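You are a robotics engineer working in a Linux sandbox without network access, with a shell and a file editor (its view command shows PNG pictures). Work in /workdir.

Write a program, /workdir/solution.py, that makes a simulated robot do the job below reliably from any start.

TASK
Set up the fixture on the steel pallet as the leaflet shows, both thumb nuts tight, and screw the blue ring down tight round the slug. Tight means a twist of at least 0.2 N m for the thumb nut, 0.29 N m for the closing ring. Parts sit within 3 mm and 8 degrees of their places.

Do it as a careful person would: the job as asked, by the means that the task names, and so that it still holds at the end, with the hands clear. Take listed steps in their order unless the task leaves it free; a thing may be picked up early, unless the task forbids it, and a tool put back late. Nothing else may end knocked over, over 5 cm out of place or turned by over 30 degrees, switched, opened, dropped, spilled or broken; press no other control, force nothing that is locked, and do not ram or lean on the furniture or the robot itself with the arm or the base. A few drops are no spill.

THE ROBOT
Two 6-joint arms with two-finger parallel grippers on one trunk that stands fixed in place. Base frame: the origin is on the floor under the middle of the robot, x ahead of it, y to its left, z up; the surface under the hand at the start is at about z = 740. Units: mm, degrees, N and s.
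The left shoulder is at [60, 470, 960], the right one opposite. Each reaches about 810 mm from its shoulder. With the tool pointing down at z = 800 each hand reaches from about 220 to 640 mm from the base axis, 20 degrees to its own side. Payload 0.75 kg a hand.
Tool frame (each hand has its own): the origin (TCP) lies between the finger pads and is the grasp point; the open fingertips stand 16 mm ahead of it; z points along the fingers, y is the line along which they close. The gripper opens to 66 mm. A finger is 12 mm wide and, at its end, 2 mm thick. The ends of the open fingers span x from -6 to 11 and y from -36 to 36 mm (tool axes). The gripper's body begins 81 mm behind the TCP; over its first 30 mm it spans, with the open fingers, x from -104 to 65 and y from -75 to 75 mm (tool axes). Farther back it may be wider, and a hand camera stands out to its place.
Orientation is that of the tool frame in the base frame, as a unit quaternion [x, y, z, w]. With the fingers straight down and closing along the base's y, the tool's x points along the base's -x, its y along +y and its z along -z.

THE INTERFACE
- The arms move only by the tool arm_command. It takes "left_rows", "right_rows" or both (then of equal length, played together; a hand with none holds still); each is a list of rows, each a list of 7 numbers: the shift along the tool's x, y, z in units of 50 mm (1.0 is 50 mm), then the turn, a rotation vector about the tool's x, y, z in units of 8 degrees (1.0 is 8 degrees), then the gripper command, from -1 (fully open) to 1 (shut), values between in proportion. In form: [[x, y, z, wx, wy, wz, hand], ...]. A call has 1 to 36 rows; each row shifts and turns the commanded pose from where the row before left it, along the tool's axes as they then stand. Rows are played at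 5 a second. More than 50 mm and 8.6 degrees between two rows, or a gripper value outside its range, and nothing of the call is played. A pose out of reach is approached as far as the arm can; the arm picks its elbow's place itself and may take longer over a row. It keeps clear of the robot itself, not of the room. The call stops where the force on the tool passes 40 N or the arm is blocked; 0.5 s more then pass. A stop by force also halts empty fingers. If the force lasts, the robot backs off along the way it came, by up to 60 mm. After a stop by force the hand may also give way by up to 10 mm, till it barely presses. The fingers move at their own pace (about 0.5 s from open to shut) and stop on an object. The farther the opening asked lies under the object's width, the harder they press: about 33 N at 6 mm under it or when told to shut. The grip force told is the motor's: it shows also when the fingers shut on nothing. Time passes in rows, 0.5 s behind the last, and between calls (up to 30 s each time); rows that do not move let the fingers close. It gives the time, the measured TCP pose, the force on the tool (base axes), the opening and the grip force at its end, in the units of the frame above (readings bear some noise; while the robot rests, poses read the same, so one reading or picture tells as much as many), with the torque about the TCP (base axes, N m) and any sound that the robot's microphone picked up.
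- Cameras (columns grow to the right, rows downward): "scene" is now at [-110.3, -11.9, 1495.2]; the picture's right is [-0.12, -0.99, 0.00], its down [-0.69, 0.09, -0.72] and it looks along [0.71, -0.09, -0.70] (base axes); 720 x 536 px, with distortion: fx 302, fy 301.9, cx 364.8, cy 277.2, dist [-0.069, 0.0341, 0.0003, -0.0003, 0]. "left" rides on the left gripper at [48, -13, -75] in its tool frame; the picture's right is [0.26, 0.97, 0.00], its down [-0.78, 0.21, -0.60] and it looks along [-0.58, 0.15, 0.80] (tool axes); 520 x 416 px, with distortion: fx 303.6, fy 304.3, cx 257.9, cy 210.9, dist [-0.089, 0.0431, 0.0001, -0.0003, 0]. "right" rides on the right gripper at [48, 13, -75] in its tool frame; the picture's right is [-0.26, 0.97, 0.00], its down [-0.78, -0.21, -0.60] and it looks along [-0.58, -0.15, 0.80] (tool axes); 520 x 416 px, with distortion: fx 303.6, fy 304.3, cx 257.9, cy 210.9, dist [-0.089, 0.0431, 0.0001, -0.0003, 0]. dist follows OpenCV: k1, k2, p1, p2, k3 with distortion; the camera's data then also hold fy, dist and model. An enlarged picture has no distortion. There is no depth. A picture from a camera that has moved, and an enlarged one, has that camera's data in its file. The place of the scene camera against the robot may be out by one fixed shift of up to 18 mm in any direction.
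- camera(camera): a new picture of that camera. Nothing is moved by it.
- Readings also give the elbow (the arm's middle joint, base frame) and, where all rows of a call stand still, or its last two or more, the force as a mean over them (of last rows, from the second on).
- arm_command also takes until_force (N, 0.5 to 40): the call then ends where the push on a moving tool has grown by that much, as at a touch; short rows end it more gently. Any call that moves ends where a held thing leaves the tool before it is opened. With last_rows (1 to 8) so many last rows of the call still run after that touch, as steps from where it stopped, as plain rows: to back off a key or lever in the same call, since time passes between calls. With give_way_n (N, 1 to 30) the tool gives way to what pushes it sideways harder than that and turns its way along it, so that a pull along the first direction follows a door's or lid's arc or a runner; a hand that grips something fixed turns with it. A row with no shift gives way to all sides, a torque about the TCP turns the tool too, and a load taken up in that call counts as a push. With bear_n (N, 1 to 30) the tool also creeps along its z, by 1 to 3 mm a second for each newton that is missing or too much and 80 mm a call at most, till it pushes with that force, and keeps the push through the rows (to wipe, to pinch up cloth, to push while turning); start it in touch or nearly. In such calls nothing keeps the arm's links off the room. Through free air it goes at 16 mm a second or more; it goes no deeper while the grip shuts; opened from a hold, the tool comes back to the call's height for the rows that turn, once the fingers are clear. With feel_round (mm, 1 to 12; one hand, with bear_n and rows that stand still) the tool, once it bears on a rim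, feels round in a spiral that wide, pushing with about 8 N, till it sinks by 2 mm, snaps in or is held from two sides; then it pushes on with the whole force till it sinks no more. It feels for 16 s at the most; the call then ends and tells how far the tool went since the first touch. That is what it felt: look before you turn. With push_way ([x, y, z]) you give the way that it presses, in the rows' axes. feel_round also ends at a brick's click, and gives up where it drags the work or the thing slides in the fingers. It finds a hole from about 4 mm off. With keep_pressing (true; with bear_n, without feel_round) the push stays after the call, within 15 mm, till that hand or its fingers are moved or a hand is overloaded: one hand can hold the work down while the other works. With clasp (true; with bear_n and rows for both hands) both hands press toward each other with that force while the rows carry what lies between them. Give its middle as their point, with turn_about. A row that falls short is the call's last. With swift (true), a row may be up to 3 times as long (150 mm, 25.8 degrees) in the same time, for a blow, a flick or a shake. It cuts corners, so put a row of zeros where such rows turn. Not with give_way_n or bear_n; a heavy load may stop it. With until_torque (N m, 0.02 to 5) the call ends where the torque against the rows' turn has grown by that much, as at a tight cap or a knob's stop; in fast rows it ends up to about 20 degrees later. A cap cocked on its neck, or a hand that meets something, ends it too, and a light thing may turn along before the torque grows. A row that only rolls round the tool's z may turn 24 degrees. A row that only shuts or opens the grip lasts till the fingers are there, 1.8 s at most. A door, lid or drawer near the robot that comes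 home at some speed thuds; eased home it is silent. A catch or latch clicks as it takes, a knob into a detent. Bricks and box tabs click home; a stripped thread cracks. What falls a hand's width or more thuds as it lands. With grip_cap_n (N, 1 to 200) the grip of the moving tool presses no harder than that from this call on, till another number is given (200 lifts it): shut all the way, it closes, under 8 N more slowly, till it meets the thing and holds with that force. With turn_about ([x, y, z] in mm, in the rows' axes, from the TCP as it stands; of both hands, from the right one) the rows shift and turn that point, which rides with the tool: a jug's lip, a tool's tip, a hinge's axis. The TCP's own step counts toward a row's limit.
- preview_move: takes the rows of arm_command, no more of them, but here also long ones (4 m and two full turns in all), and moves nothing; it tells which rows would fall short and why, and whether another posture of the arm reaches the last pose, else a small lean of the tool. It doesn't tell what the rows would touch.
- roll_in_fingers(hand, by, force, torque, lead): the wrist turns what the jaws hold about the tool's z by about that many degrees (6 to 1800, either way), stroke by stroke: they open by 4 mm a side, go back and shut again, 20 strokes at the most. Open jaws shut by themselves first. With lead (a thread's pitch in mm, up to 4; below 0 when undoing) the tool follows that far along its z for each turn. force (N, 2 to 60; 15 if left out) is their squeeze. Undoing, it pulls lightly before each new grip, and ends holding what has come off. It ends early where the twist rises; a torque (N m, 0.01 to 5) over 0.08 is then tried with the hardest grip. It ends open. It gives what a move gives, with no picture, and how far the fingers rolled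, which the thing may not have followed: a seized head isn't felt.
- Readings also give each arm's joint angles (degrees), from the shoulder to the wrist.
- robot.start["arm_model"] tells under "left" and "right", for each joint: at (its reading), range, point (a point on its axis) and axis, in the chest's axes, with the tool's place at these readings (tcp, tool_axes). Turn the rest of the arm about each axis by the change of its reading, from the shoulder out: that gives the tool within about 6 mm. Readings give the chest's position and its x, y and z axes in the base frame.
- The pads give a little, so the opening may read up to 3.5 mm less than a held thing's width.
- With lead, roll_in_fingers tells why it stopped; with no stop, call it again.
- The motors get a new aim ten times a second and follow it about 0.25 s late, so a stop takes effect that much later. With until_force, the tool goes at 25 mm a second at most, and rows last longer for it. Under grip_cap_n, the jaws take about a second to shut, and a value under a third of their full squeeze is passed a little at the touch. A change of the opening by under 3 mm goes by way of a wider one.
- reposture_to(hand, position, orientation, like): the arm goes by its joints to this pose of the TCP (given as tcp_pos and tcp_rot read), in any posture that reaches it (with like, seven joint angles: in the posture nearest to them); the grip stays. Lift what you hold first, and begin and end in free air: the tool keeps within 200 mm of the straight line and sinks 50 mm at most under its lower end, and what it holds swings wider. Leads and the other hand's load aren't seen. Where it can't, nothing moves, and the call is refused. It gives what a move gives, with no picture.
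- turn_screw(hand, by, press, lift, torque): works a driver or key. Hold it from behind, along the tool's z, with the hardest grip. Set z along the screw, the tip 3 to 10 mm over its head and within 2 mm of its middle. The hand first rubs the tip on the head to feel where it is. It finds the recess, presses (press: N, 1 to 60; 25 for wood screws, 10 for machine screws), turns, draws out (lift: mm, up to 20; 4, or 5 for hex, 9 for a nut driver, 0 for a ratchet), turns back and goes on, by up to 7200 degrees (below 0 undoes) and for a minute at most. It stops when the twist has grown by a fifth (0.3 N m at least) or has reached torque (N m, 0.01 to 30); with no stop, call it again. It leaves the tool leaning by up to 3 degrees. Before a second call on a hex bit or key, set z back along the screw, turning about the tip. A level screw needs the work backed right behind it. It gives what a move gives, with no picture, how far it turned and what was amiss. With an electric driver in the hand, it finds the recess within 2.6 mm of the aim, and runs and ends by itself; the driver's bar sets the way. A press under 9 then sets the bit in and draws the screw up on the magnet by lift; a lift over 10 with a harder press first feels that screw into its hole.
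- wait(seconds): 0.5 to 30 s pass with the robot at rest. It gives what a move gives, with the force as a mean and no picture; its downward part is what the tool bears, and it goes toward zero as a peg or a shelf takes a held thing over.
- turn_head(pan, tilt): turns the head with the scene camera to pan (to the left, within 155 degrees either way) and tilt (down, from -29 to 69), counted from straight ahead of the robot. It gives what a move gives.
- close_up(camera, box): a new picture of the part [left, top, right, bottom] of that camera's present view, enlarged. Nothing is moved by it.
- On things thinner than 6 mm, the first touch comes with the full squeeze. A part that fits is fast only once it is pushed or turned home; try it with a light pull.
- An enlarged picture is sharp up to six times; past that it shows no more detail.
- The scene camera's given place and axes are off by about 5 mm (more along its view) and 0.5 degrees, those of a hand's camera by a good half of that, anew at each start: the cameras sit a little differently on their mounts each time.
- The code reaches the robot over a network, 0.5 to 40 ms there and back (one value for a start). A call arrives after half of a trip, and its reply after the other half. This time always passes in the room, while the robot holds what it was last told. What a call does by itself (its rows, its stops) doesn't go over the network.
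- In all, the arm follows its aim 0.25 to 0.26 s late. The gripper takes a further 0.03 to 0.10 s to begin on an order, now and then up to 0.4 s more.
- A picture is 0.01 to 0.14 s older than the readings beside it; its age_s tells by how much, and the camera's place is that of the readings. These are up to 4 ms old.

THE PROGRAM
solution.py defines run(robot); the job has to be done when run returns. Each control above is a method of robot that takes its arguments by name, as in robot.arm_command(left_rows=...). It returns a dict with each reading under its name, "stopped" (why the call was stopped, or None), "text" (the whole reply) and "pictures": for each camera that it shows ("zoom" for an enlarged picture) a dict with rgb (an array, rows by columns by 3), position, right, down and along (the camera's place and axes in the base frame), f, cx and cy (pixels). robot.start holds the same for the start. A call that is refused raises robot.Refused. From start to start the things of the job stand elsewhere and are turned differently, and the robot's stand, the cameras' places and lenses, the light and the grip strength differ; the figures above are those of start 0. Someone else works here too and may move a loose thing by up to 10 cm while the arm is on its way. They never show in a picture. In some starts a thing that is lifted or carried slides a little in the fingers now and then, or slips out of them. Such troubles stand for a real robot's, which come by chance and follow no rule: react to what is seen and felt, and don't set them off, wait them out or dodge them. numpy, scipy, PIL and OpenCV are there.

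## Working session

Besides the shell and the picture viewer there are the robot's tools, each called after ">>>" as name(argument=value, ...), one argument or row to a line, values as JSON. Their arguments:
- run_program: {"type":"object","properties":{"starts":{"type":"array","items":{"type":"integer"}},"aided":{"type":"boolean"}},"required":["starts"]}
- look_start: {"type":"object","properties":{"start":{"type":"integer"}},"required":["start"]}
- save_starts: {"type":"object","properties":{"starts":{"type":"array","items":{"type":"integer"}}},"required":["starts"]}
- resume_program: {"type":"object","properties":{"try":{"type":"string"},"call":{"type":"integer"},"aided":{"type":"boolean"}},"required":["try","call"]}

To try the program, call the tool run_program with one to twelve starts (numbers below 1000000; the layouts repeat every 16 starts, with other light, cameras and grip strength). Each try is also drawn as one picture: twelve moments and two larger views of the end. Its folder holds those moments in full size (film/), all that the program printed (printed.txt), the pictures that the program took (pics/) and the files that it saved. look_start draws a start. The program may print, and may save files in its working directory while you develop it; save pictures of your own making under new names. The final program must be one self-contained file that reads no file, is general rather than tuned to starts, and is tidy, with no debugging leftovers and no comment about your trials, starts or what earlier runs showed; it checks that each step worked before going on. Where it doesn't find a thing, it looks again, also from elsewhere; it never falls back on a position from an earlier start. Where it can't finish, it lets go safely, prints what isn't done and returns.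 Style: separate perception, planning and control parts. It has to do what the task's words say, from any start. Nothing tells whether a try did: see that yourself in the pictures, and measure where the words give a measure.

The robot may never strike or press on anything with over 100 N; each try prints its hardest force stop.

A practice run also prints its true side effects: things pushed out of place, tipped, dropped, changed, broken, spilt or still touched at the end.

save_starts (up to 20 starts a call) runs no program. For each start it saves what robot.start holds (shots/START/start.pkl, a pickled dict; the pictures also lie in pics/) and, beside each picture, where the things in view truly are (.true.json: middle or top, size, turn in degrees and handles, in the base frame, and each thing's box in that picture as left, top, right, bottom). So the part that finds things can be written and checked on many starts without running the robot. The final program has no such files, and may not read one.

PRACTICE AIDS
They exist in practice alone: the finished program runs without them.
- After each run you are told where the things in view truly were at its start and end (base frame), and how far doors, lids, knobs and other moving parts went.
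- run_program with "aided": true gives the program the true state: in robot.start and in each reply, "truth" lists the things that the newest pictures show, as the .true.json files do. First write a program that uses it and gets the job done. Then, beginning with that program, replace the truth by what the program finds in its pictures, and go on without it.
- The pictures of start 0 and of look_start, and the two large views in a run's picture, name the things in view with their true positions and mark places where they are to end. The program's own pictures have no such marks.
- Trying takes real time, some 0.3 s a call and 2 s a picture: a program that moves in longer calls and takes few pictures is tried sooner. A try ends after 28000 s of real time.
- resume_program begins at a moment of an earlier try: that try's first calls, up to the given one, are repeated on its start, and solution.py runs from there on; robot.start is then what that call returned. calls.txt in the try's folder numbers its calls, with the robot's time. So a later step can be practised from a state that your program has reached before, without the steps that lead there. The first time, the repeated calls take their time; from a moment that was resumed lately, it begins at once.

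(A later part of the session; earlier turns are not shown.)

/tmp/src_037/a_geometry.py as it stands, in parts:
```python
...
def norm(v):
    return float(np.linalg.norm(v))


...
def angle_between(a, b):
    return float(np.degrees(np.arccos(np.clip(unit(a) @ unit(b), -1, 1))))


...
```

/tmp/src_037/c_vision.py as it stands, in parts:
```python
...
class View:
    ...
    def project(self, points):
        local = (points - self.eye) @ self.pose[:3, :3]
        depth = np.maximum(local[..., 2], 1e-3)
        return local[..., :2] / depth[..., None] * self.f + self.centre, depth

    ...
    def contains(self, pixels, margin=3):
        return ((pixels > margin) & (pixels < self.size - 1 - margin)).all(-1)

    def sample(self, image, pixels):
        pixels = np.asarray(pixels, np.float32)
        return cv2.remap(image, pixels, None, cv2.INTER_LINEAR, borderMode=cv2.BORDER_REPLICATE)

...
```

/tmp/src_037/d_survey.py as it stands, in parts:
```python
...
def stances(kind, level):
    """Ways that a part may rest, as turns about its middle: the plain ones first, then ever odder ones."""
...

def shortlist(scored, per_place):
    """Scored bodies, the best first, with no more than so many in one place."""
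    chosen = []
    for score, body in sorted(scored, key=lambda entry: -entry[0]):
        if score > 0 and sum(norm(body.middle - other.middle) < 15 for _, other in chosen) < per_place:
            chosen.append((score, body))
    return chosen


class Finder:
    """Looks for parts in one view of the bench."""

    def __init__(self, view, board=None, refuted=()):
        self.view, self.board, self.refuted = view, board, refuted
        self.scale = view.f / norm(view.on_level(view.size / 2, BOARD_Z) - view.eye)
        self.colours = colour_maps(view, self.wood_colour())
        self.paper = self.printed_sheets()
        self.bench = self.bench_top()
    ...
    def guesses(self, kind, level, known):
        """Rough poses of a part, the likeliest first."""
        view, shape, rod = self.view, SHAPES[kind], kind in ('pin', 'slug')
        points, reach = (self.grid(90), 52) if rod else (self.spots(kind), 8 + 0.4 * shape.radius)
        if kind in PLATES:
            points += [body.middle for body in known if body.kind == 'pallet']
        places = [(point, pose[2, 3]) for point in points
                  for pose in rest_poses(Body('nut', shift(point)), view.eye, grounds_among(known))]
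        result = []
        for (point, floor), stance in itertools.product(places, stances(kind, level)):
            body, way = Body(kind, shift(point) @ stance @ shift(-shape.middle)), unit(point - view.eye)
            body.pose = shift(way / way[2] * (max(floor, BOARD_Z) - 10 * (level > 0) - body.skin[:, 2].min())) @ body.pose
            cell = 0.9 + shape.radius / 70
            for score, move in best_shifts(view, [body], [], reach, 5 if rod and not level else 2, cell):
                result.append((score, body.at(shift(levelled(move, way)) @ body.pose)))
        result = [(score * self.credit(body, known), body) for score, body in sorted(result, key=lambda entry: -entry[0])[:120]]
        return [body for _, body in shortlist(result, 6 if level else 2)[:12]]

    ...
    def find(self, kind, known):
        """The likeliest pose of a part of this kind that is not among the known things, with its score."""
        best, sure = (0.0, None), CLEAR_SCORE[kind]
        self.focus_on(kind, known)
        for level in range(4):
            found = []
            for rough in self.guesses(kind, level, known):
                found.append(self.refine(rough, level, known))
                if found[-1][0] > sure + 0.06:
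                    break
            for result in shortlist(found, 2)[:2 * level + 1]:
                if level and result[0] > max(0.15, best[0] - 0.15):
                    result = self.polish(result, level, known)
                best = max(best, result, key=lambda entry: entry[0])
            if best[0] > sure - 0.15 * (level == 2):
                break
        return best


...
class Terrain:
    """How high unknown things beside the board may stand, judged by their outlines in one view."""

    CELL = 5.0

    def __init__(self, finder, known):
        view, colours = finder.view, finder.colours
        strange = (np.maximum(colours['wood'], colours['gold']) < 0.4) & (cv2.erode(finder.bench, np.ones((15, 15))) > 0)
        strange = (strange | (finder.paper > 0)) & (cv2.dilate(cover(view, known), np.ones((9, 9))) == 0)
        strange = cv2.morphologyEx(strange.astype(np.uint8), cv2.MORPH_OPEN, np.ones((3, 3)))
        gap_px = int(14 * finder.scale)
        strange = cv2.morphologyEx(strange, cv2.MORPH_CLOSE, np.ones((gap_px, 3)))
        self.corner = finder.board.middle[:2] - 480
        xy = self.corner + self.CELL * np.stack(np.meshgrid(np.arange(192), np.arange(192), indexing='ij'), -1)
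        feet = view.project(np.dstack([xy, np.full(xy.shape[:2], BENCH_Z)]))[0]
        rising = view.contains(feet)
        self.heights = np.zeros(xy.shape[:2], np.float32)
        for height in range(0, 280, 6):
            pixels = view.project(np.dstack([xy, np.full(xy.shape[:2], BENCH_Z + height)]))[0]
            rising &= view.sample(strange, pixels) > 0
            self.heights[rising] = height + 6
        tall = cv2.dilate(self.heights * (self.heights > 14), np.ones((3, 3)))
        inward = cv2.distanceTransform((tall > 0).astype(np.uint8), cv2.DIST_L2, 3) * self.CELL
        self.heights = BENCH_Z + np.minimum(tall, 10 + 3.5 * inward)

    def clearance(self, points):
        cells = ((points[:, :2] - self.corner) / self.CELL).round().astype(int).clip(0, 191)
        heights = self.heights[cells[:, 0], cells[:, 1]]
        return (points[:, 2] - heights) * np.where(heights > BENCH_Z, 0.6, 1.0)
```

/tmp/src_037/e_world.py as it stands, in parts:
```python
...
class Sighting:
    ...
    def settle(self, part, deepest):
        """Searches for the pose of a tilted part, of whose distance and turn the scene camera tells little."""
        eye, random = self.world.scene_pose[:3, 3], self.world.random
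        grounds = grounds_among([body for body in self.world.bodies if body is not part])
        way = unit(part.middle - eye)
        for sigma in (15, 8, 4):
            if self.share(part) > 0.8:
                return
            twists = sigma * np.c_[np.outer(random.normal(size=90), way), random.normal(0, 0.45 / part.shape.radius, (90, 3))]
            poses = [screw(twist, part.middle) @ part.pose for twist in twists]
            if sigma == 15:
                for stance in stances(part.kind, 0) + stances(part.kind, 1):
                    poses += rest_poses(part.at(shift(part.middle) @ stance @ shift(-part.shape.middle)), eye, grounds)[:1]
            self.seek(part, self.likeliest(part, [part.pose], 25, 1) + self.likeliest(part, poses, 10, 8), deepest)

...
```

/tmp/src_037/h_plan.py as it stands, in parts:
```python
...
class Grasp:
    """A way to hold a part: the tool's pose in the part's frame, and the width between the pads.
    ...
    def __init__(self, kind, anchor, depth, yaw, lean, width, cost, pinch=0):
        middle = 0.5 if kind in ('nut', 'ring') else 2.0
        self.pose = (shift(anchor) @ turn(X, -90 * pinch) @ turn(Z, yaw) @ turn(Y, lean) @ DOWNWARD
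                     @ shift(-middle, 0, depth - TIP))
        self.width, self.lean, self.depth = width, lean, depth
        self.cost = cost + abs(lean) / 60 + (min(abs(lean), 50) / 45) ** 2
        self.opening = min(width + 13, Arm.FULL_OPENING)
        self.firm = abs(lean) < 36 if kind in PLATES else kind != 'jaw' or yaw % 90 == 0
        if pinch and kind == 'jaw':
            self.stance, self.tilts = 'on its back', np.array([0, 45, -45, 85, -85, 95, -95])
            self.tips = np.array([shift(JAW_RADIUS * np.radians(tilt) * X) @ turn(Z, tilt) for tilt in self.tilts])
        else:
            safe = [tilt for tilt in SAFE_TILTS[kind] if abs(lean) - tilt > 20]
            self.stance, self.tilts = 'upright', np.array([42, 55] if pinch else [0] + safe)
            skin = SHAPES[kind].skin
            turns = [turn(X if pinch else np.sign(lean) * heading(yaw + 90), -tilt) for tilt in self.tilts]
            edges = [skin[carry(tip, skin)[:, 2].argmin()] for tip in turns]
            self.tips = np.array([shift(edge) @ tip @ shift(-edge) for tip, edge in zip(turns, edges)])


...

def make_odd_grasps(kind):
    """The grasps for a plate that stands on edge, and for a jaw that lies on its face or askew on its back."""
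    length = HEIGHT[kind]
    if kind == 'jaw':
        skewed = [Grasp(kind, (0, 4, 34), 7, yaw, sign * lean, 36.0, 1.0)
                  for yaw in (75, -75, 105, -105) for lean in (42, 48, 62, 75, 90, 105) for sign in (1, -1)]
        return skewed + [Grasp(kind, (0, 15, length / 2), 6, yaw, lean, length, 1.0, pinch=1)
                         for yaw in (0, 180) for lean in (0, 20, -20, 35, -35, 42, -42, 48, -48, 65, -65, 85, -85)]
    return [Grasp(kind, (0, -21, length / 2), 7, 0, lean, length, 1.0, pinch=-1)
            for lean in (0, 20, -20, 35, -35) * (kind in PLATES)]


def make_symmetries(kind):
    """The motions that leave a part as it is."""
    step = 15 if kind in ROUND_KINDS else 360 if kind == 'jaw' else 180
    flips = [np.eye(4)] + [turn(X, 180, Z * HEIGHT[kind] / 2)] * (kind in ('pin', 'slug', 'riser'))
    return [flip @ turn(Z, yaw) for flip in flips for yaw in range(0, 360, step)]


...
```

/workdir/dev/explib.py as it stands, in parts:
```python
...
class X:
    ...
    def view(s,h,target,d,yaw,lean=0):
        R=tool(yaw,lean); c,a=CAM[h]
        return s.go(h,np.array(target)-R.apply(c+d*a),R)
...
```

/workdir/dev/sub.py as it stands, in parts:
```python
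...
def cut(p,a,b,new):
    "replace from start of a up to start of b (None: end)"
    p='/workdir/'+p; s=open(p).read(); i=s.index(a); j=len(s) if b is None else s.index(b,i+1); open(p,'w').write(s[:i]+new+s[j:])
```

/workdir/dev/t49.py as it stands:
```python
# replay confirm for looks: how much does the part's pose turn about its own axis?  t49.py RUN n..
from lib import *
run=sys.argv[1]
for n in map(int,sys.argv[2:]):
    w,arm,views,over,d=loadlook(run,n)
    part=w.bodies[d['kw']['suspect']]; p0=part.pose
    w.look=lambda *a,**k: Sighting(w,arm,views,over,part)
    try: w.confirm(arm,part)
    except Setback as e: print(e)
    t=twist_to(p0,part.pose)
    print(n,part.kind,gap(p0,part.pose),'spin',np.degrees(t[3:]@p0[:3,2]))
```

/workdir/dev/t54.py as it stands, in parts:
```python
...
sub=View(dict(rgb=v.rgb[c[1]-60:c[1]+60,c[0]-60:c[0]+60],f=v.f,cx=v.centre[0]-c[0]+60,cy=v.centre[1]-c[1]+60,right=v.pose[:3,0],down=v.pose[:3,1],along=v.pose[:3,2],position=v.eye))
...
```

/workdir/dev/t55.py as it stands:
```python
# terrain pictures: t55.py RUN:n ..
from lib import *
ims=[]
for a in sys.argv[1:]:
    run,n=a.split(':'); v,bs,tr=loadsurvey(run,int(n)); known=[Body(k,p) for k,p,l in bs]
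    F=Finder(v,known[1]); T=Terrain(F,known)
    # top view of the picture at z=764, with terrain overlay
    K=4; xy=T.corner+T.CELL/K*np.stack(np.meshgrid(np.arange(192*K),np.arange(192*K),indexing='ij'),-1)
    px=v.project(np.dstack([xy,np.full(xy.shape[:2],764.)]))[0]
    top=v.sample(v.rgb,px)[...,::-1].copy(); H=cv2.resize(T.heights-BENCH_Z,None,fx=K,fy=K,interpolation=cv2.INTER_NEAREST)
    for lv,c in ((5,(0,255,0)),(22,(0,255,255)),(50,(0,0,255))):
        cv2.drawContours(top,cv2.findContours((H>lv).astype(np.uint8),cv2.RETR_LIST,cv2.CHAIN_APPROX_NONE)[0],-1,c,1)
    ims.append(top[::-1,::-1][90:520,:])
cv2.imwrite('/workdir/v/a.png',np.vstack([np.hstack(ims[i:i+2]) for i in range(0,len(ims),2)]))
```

```bash
cd /workdir/dev; python3 - <<'E'
from sub import *
cut('src/d_survey.py','def shortlist(','class Finder:','''def shortlist(scored, per_place, count):
    """So many of some scored bodies, the best first, with only a few in any one place."""
    chosen, middles = [], np.zeros((0, 3))
    for score, body in sorted(scored, key=lambda entry: -entry[0]):
        if score > 0 and len(chosen) < count and (np.linalg.norm(middles - body.middle, axis=1) < 15).sum() < per_place:
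            chosen.append((score, body))
            middles = np.vstack([middles, body.middle])
    return chosen


''')
sub('src/d_survey.py',"for score, body in sorted(result, key=lambda entry: -entry[0])[:120]]","for score, body in shortlist(result, 30, 140)]")
sub('src/d_survey.py',"shortlist(result, 6 if level else 2)[:12]]","shortlist(result, 6 if level else 2, 12)]")
sub('src/d_survey.py',"shortlist(found, 2)[:2 * level + 1]:","shortlist(found, 2, 2 * level + 1):")
sub('src/e_world.py',"""                for stance in stances(part.kind, 0) + stances(part.kind, 1):
""","""                for stance in sum((stances(part.kind, level) for level in range(2 if part.kind in PLATES else 3)), []):
""")
sub('src/h_plan.py',"np.array([42, 55] if pinch else [0] + safe)","np.array([42, 55] if pinch and kind in PLATES else [0] + safe)")
cut('src/h_plan.py','def make_odd_grasps(','def make_symmetries','''def make_odd_grasps(kind):
    """The grasps for a plate on edge, a round part that has rolled against something, and a jaw that lies badly."""
    length = HEIGHT[kind]
    if kind in PLATES:
        return [Grasp(kind, (0, -21, length / 2), 7, 0, lean, length, 1.0, pinch=-1) for lean in (0, 20, -20, 35, -35)]
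    if kind in ROUND_KINDS:
        reaches = dict(pin=[(0, 1.5)], slug=[(0, 2), (5, 2)], nut=[(0, 3), (6, 3)], ring=[(26, 5)])[kind]
        return [Grasp(kind, (0, y, length / 2), depth, 0, 0, length, 1.5 + y / 30, pinch=1) for y, depth in reaches]
    skewed = [Grasp(kind, (0, 4, 34), 7, yaw, sign * lean, 36.0, 1.0)
              for yaw in (75, -75, 105, -105) for lean in (42, 48, 62, 75, 90, 105) for sign in (1, -1)]
    return skewed + [Grasp(kind, (0, 15, length / 2), 6, yaw, lean, length, 1.0, pinch=1)
                     for yaw in (0, 180) for lean in (0, 20, -20, 35, -35, 42, -42, 48, -48, 65, -65, 85, -85)]


''')
E
grep -n "shortlist" ../src/*.py; ls /tmp/world*.pkl | wc -l; ls /tmp/roll0.txt /tmp/r3.txt /tmp/plan_after.txt
(time python3 t54.py) 2>&1 | cut -c1-200 | tail -50 &
(time python3 t56.py 4 0 5 9) > /tmp/roll1a.txt 2>&1; wait; cat /tmp/roll1a.txt
```

```text
../src/d_survey.py:140:def shortlist(scored, per_place, count):
../src/d_survey.py:279:        result = [(score * self.credit(body, known), body) for score, body in shortlist(result, 30, 140)]
../src/d_survey.py:280:        return [body for _, body in shortlist(result, 6 if level else 2, 12)]
../src/d_survey.py:326:            for result in shortlist(found, 2, 2 * level + 1):
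16
/tmp/plan_after.txt
/tmp/r3.txt
/tmp/roll0.txt
[array([521.34, 403.79, 768.  ]), array([520.83, 557.76, 768.  ]), array([617.71, 558.28, 768.  ]), array([654.92, 530.06, 768.  ]), array([582.09, 514.43, 768.  ])]
0 0.22 share 0.35 col 0.47 credit 0.62 spill 0.00 [532.12 568.16 748.5 ] [-0.  0.  1.] tilt 0 from 0
0 0.27 share 0.42 col 0.49 credit 0.63 spill 0.00 [633.45 569.58 748.5 ] [0. 0. 1.] tilt 0 from 0
0 0.30 share 0.45 col 0.54 credit 0.66 spill 0.00 [541.18 418.16 748.5 ] [0. 0. 1.] tilt 0 from 0
0 0.23 share 0.40 col 0.41 credit 0.58 spill 0.04 [539.82 409.02 748.5 ] [ 0. -0.  1.] tilt 0 from 0
0 0.13 share 0.28 col 0.25 credit 0.49 spill 0.01 [680.12 547.36 748.5 ] [0. 0. 1.] tilt 0 from 0
0 0.14 share 0.42 col 0.12 credit 0.41 spill 0.20 [520.6  559.54 748.5 ] [0. 0. 1.] tilt 0 from 0
0 0.12 share 0.35 col 0.04 credit 0.36 spill 0.13 [677.82 562.38 748.5 ] [-0. -0.  1.] tilt 0 from 0
0 0.13 share 0.28 col 0.32 credit 0.53 spill 0.17 [648.61 582.4  748.5 ] [0. 0. 1.] tilt 0 from 0
0 0.10 share 0.25 col 0.07 credit 0.38 spill 0.00 [594.45 525.62 748.5 ] [-0.  0.  1.] tilt 0 from 0
0 0.11 share 0.37 col 0.02 credit 0.35 spill 0.22 [618.25 550.3  748.5 ] [ 0. -0.  1.] tilt 0 from 0
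1 0.25 share 0.39 col 0.64 credit 0.72 spill 0.00 [535.83 568.48 749.28] [ 0.04  0.05 -1.  ] tilt 176 from 180
1 0.28 share 0.47 col 0.55 credit 0.67 spill 0.00 [632.97 569.27 748.77] [-0.02 -0.01 -1.  ] tilt 179 from 180
1 0.39 share 0.63 col 0.58 credit 0.69 spill 0.06 [536.86 416.77 751.67] [0.51 0.47 0.72] tilt 44 from 48
1 0.32 share 0.53 col 0.54 credit 0.66 spill 0.04 [538.58 416.96 750.21] [0.19 0.16 0.97] tilt 14 from 18
1 0.36 share 0.52 col 0.68 credit 0.74 spill 0.00 [533.54 567.25 752.14] [0.52 0.56 0.65] tilt 49 from 48
1 0.30 share 0.44 col 0.69 credit 0.75 spill 0.00 [536.55 566.42 751.64] [0.58 0.29 0.76] tilt 40 from 34
1 0.36 share 0.61 col 0.53 credit 0.66 spill 0.07 [536.62 412.11 751.44] [0.32 0.43 0.84] tilt 33 from 34
1 0.35 share 0.51 col 0.68 credit 0.75 spill 0.00 [532.61 567.82 752.53] [0.77 0.23 0.59] tilt 54 from 48
1 0.29 share 0.46 col 0.59 credit 0.69 spill 0.00 [535.74 573.47 751.04] [-0.06 -0.42  0.91] tilt 25 from 34
1 0.23 share 0.42 col 0.49 credit 0.63 spill 0.00 [642.5  570.59 752.37] [0.01 0.78 0.62] tilt 52 from 48
1 0.30 share 0.51 col 0.52 credit 0.65 spill 0.03 [535.42 409.67 751.66] [0.61 0.25 0.75] tilt 41 from 48
1 0.26 share 0.42 col 0.59 credit 0.69 spill 0.00 [538.07 571.97 750.98] [-0.28 -0.28  0.92] tilt 23 from 34
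2 0.22 share 0.40 col 0.62 credit 0.71 spill 0.00 [530.78 567.33 753.54] [-0.02  0.46 -0.89] tilt 153 from 155
2 0.21 share 0.38 col 0.59 credit 0.69 spill 0.00 [534.19 563.9  753.17] [ 0.42 -0.02 -0.91] tilt 155 from 155
2 0.26 share 0.44 col 0.62 credit 0.71 spill 0.00 [531.01 566.75 752.72] [-0.04  0.37 -0.93] tilt 158 from 155
2 0.17 share 0.32 col 0.60 credit 0.70 spill 0.00 [534.18 564.29 754.27] [ 0.54 -0.14 -0.83] tilt 146 from 155
2 0.22 share 0.43 col 0.54 credit 0.66 spill 0.00 [629.11 569.74 753.14] [ 0.07  0.41 -0.91] tilt 155 from 155
2 0.22 share 0.43 col 0.52 credit 0.65 spill 0.00 [632.36 565.37 753.76] [ 0.48 -0.1  -0.87] tilt 151 from 155
2 0.20 share 0.36 col 0.66 credit 0.73 spill 0.00 [534.07 570.26 750.29] [-0.02  0.14 -0.99] tilt 172 from 155
2 0.26 share 0.45 col 0.62 credit 0.71 spill 0.00 [530.52 566.72 752.76] [-0.07  0.37 -0.93] tilt 158 from 155
2 0.30 share 0.54 col 0.55 credit 0.67 spill 0.00 [633.52 568.6  750.17] [ 0.13 -0.01 -0.99] tilt 172 from 155
2 0.23 share 0.45 col 0.52 credit 0.65 spill 0.00 [632.42 565.57 753.69] [ 0.47 -0.08 -0.88] tilt 151 from 155
2 0.24 share 0.45 col 0.54 credit 0.66 spill 0.00 [628.64 569.68 753.28] [ 0.03  0.43 -0.9 ] tilt 154 from 155
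2 0.25 share 0.47 col 0.53 credit 0.65 spill 0.00 [630.91 571.09 752.06] [ 0.01  0.31 -0.95] tilt 162 from 155
[{'name': 'thumb nut', 'centre': [534.0, 414.0, 753.0], 'size': [26.0, 26.0, 17.0], 'yaw': 43.0, 'tilt': 90, 'foot_top_z': [735.0, 771.0]}, {'name': 'thumb nut', 'centre': [400.0, -12.0, 814.0], 'size

real	0m5.536s
user	0m5.350s
sys	0m0.152s
0 pin holder [-109.  167.] [300. 110. 763.] -> 20.6 w40 4s
0 pin pallet [-56.  16.] [353. -41. 763.] -> 18.1 w40 6s
0 pin pallet [ 56. -31.] [465. -88. 763.] -> NONE 3s
0 pin board [ -36. -275.] [ 373. -333.  745.] -> 17.7 w40 5s
0 nut holder [-91. 253.] [318. 196. 771.] -> 8.2 w17 5s
0 nut board [-107.  284.] [302. 227. 753.] -> 8.3 w17 5s
0 nut board [173.  46.] [582. -12. 753.] -> NONE 4s
0 nut holder [-83. 145.] [326.  87. 771.] -> 8.5 w17 5s
0 slug pallet [-26. -99.] [ 383. -156.  770.] -> 8.2 w58 5s
0 slug holder [-63. 188.] [346. 131. 771.] -> 8.4 w58 4s
0 slug holder [-83. 252.] [326. 195. 771.] -> 4.6 w25 1s
0 slug board [120. 283.] [529. 225. 753.] -> 8.5 w58 4s
0 ring holder [-82. 269.] [327. 212. 787.] -> 8.1 w30 3s
0 ring pallet [-12. 115.] [397.  57. 787.] -> 4.7 w58 1s
0 ring board [  10. -296.] [ 419. -354.  769.] -> 3.9 w58 1s
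0 ring holder [-48. 232.] [361. 175. 787.] -> 5.2 w58 1s
5 pin board [164.   9.] [611. 119. 745.] -> NONE 3s
5 pin holder [-89. 154.] [357. 264. 763.] -> 9.8 w40 5s
5 pin pallet [-13. -92.] [433.  19. 763.] -> 18.6 w40 4s
5 pin board [ -95. -277.] [ 351. -167.  745.] -> 19.7 w40 4s
5 nut pallet [-17.  99.] [429. 209. 771.] -> 8.3 w17 5s
5 nut holder [-120.  226.] [326. 336. 771.] -> 8.6 w17 4s
5 nut board [ 173. -130.] [619. -20. 753.] -> NONE 4s
5 nut holder [-65. 214.] [381. 325. 771.] -> 7.8 w17 4s
5 slug pallet [ 63. -45.] [509.  65. 770.] -> NONE 3s
5 slug board [ 175. -168.] [621. -58. 752.] -> NONE 3s
5 slug board [  83. -282.] [ 530. -172.  753.] -> 8.0 w58 3s
5 slug pallet [-65.   0.] [381. 110. 771.] -> 8.3 w58 5s
5 ring holder [-81. 130.] [365. 240. 787.] -> 4.5 w58 1s
5 ring board [ 34. 297.] [480. 407. 769.] -> 6.9 w58 2s
5 ring board [-168.  116.] [278. 226. 769.] -> 8.6 w30 3s
5 ring holder [-133.  179.] [314. 289. 787.] -> 5.2 w58 1s
9 pin board [-146.   50.] [301.  52. 745.] -> 20.9 w40 5s
9 pin board [-146.  174.] [301. 177. 745.] -> 19.4 w40 4s
9 pin pallet [ 1. 91.] [448.  94. 763.] -> 18.7 w40 4s
9 pin board [-120. -275.] [ 327. -273.  745.] -> 17.9 w40 4s
9 nut holder [-86. 255.] [361. 257. 771.] -> 8.5 w17 5s
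9 nut holder [-103.  145.] [344. 147. 771.] -> 10.2 w17 6s
9 nut pallet [-63.  32.] [384.  34. 771.] -> 8.4 w17 5s
9 nut pallet [-64. -20.] [383. -18. 771.] -> 8.7 w17 5s
9 slug board [  92. -283.] [ 539. -280.  753.] -> 8.4 w58 4s
9 slug board [ 109. -282.] [ 556. -280.  753.] -> 8.4 w58 4s
9 slug pallet [-25. -98.] [422. -96. 771.] -> 8.2 w58 4s
9 slug pallet [-65. -28.] [382. -25. 771.] -> 8.3 w58 5s
9 ring pallet [ 80. -35.] [527. -33. 787.] -> 9.5 w30 3s
9 ring board [-167.  145.] [280. 147. 769.] -> 8.2 w58 3s
9 ring board [ 186. -238.] [ 633. -236.  769.] -> 4.3 w58 1s
9 ring board [188.  57.] [635.  60. 769.] -> 5.3 w58 1s

real	2m56.333s
user	2m55.746s
sys	0m0.352s
```

```bash
cd /workdir/dev; python3 - <<'E'
from sub import *
sub('src/h_plan.py',"pin=[(0, 1.5)]","pin=[(0, 1.5), (1.5, 1.5)]")
sub('dev/t49.py',"'spin',np.degrees(t[3:]@p0[:3,2]))","'spin',np.degrees(t[3:]@p0[:3,2]),part.middle,'tilt',angle_between(part.axis,Z),part.axis)")
E
(time python3 t49.py 037_start174 44 45 46) 2>&1 | tail; python3 looks.py 037_start174 44 45 46
```

```text
44 nut (14.746073168359503, np.float64(83.50417869751124)) spin -5.774954335690411e-15 [543.43 418.11 752.37] tilt 88.15879706466595 [-0.69  0.73  0.03]
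45 nut (9.280555179650431, np.float64(83.53651068609146)) spin 3.0593995146396004e-14 [540.75 416.09 745.02] tilt 88.35944364222445 [-0.68  0.73  0.03]
46 nut (16.89594839058309, np.float64(82.75330060381711)) spin 6.075778576127226e-15 [543.4  416.82 755.47] tilt 89.98207831607756 [-0.7   0.72  0.  ]

real	0m14.604s
user	0m14.715s
sys	0m0.056s
```

View /workdir/v/a.png

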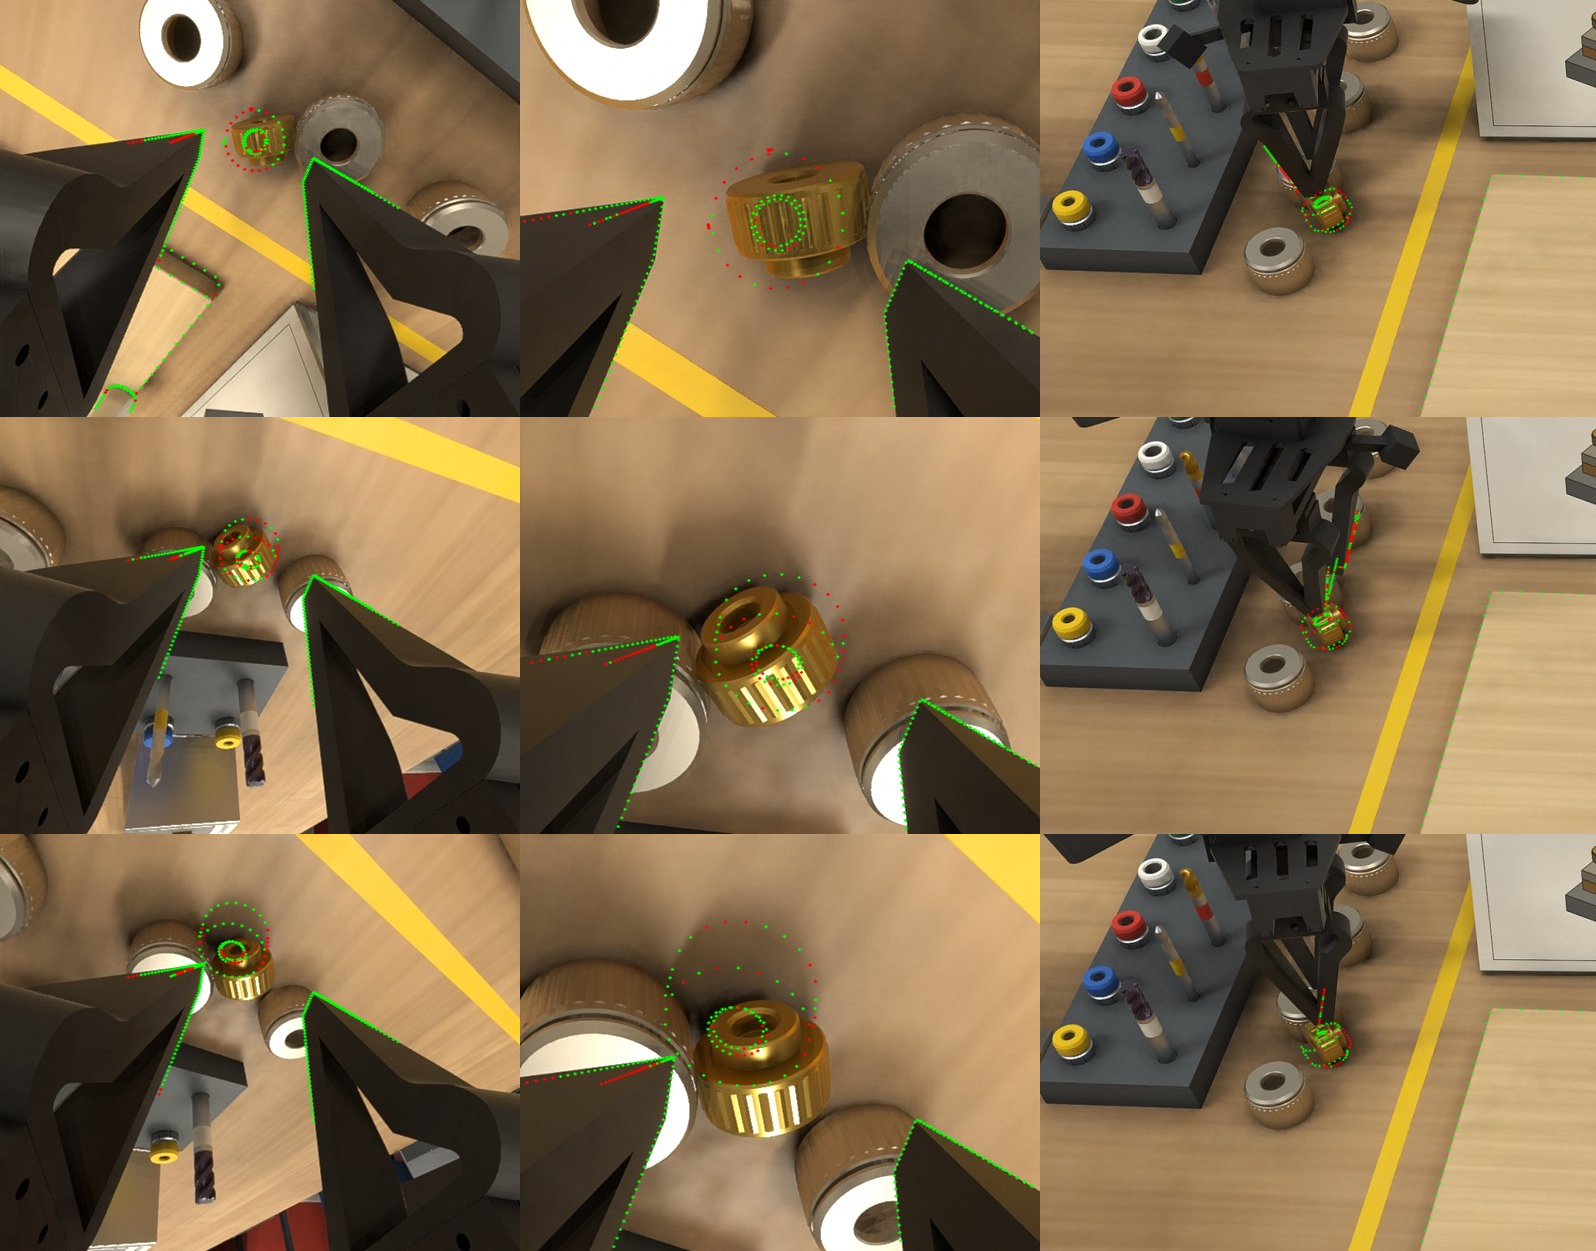

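```bash
cd /workdir/dev; python3 - <<'E'
from sub import *
sub('src/d_survey.py',"""        tall = cv2.dilate(self.heights * (self.heights > 14), np.ones((3, 3)))
""","""        bright = strange & ~finder.paper & (np.maximum(colours['steel'], colours['glare']) > 0.5)
        tops = view.project(np.dstack([xy, np.full(xy.shape[:2], BENCH_Z + self.POLISHED)]))[0]
        self.heights = np.maximum(self.heights, self.POLISHED * (view.contains(tops) & (view.sample(bright, tops) > 0)))
        tall = cv2.dilate(self.heights * (self.heights > 14), np.ones((3, 3)))
""")
sub('src/d_survey.py','''    """How high unknown things beside the board may stand, judged by their outlines in one view."""

    CELL = 5.0
''','''    """How high unknown things beside the board may stand, judged by their outlines in one view.

    The sides of polished things mirror the wood, so bright metal is taken for the top of such a thing.
    """

    CELL, POLISHED = 5.0, 24.0
''')
E
python3 t55.py 037_start174:2 037_start160:0 037_start163:0 037_start165:0
```

```text
Traceback (most recent call last):
  File "/workdir/dev/t55.py", line 5, in <module>
    run,n=a.split(':'); v,bs,tr=loadsurvey(run,int(n)); known=[Body(k,p) for k,p,l in bs]
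                                ~~~~~~~~~~^^^^^^^^^^^^
  File "/workdir/dev/lib.py", line 54, in loadsurvey
    f,c,pose,bs,tr=pickle.load(open(glob.glob(f'/workdir/runs/{run}/survey{n}.pkl')[0],'rb'))
                                    ~~~~~~~~~~~~~~~~~~~~~~~~~~~~~~~~~~~~~~~~~~~~~~~^^^
IndexError: list index out of range
```

View /workdir/v/a.png

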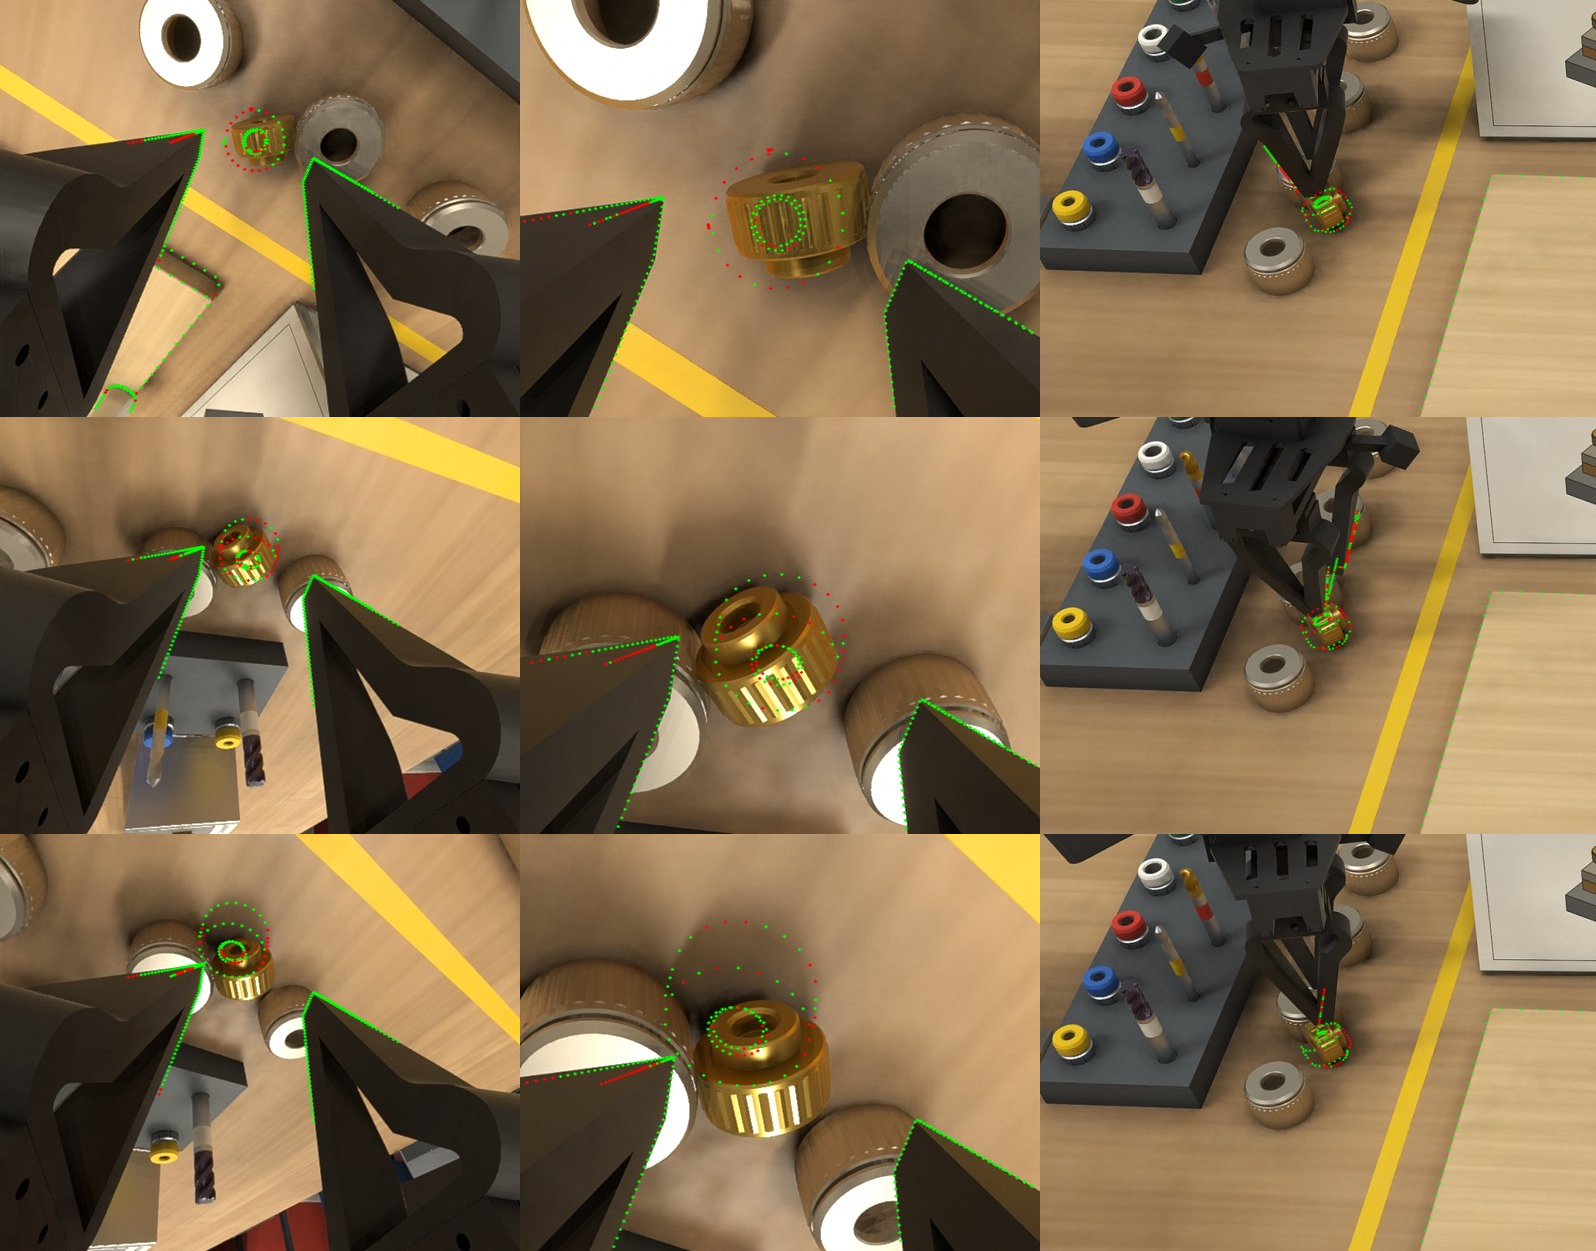

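```bash
cd /workdir/dev; python3 t55.py 037_start174:2 037_start160:1 037_start163:1 037_start165:1 && echo ok
```

```text
ok
```

View /workdir/v/a.png

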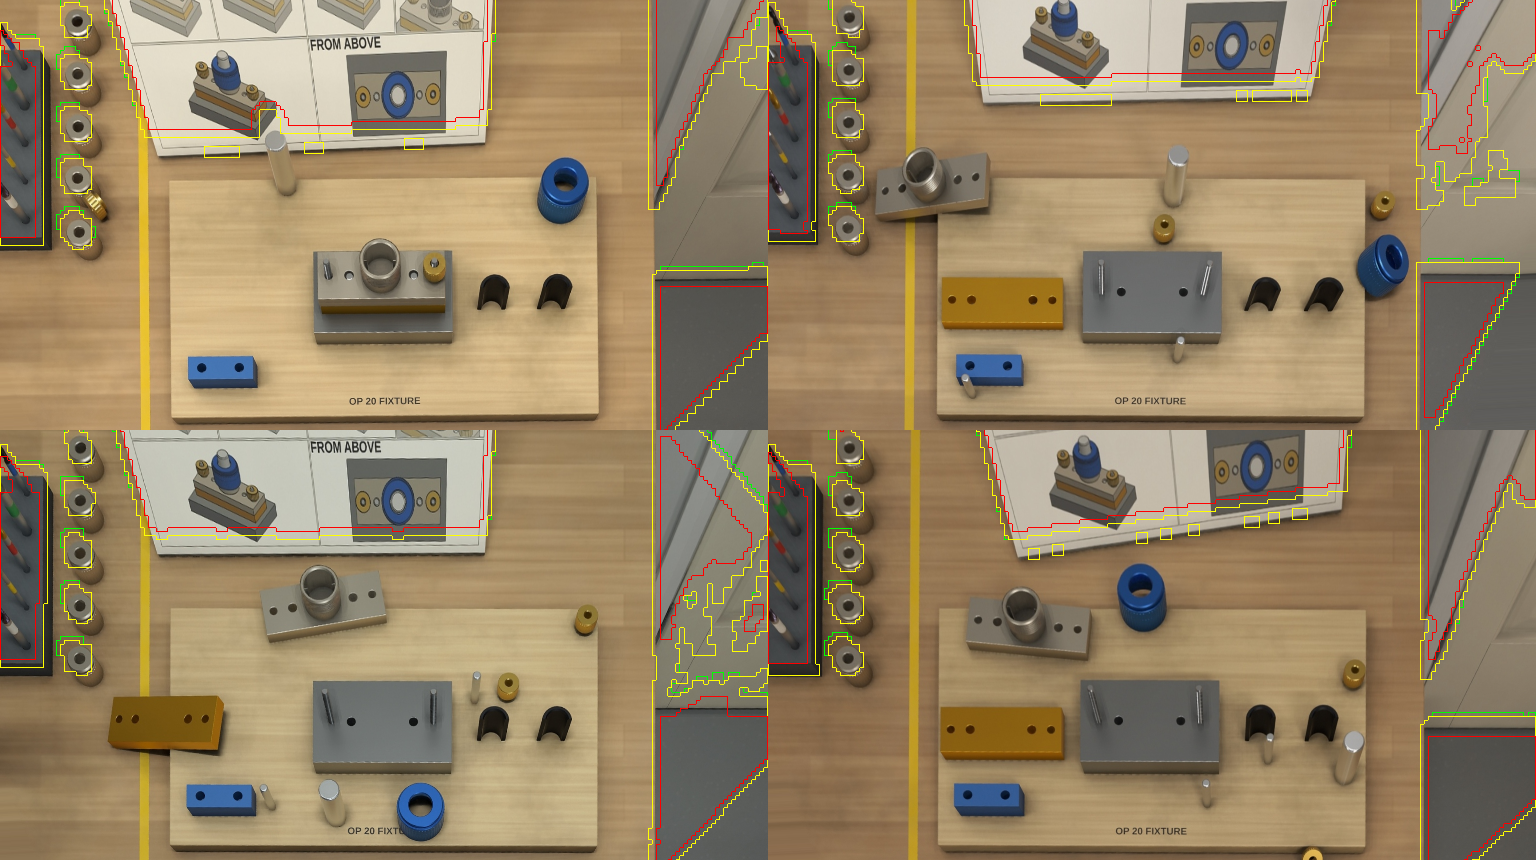

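```bash
cd /workdir/dev; python3 - <<'E'
from sub import *
sub('src/d_survey.py',"""        bright = strange & ~finder.paper & (np.maximum(colours['steel'], colours['glare']) > 0.5)
""","""        bright = strange & ~cv2.dilate(finder.paper, np.ones((15, 15))) & (np.maximum(colours['steel'], colours['glare']) > 0.5)
""")
E
head -3 /tmp/r3.txt; wc -l /tmp/r3.txt; awk '{print $1}' /tmp/r3.txt | cut -c1-3 | sort | uniq -c
export OPENBLAS_NUM_THREADS=1
(python3 t21.py 0 1 2 3 4 5 6 7 > /tmp/p_a.txt 2>&1 &  python3 t21.py 8 9 10 11 12 13 14 15 > /tmp/p_b.txt 2>&1; wait)
cat /tmp/p_a.txt /tmp/p_b.txt > /tmp/plan_new.txt
diff <(sort -n /tmp/plan_after.txt | cut -d' ' -f1,3-) <(sort -n /tmp/plan_new.txt | cut -d' ' -f1,3-) && echo same
```

```text
024_start18 1 18s
024_start27 1 9s
024_start27 3 9s
139 /tmp/r3.txt
      7 024
     35 025
     17 026
     27 027
     53 030
9c9
< 8 pin:r0.0(0,0) pin:r0.6(15,15) riser:l7.6(31,5)> riser:r1.7(0,0) chuck:l6.9(37,40)>t15 chuck:r0.0(0,0) nut:r0.1(0,0) [r0/305] nut:l1.2(20,20) [r0/305] jaw:r0.4(0,0) jaw:r0.8(0,0) slug:r9.3(15,15)>t90 slug:r4.1(48,42) ring:r0.0(0,0) [r0/305]
---
> 8 pin:r0.0(0,0) pin:r0.6(15,15) riser:l7.6(31,5)> riser:r1.7(0,0) chuck:l6.9(37,40)>t15 chuck:r0.0(0,0) nut:r0.1(0,0) [r0/305] nut:l1.2(20,20) [r0/305] jaw:r0.4(0,0) jaw:r0.8(0,0) slug:r8.3(0,0)>t90 slug:r4.4(48,42) ring:r0.0(0,0) [r0/305]
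15c15
< 14 pin:l0.0(0,0) pin:l0.1(0,0) riser:l0.4(0,0) chuck:l3.2(35,35) nut:r0.1(0,0) [l0/305] nut:r15.7(41,48)>t90 nut:l6.0(50,42) [l0/310] jaw:r2.4(20,20) jaw:r2.8(20,20) slug:l0.3(0,0) ring:r0.6(15,15) [l0/305]
---
> 14 pin:l0.0(0,0) pin:l0.1(0,0) riser:l0.4(0,0) chuck:l3.2(35,35) nut:r0.1(0,0) [l0/305] nut:r21.9(15,15)>t180 nut:l14.2(42,48)>t90 nut:l4.2(48,42) [l0/310] jaw:r2.4(20,20) jaw:r2.8(20,20) slug:l0.3(0,0) ring:r0.6(15,15) [l0/305]
```

```bash
cd /workdir/dev; python3 - <<'E'
from sub import *
cut('src/d_survey.py',"        bright = strange & ~cv2.dilate","        tops = view.project","""        _, labels, sizes, _ = cv2.connectedComponentsWithStats(strange)
        small = (sizes[:, 2:4].max(1) < 70 * finder.scale) & (sizes[:, 4] > (14 * finder.scale) ** 2)
        bright = np.uint8(small[labels] & (np.maximum(colours['steel'], colours['glare']) > 0.5))
""")
sub('src/d_survey.py',"so bright metal is taken for the top of such a thing.","so a patch of bright metal is taken for the top of one.")
sub('src/h_plan.py',"length, 1.5 + y / 30, pinch=1)","length, 3 + y / 30, pinch=1)")
E
export OPENBLAS_NUM_THREADS=1
python3 t21.py 14 > /tmp/p_b.txt & python3 t21.py 8; wait; cat /tmp/p_b.txt; python3 t55.py 037_start174:2 037_start160:1 037_start163:1 037_start165:1 && echo ok
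```

```text
8 14s pin:r0.0(0,0) pin:r0.6(15,15) riser:l7.6(31,5)> riser:r1.7(0,0) chuck:l6.9(37,40)>t15 chuck:r0.0(0,0) nut:r0.1(0,0) [r0/305] nut:l1.2(20,20) [r0/305] jaw:r0.4(0,0) jaw:r0.8(0,0) slug:r9.3(15,15)>t90 slug:r4.1(48,42) ring:r0.0(0,0) [r0/305]
14 22s pin:l0.0(0,0) pin:l0.1(0,0) riser:l0.4(0,0) chuck:l3.2(35,35) nut:r0.1(0,0) [l0/305] nut:r15.7(41,48)>t90 nut:l6.0(50,42) [l0/310] jaw:r2.4(20,20) jaw:r2.8(20,20) slug:l0.3(0,0) ring:r0.6(15,15) [l0/305]
ok
```

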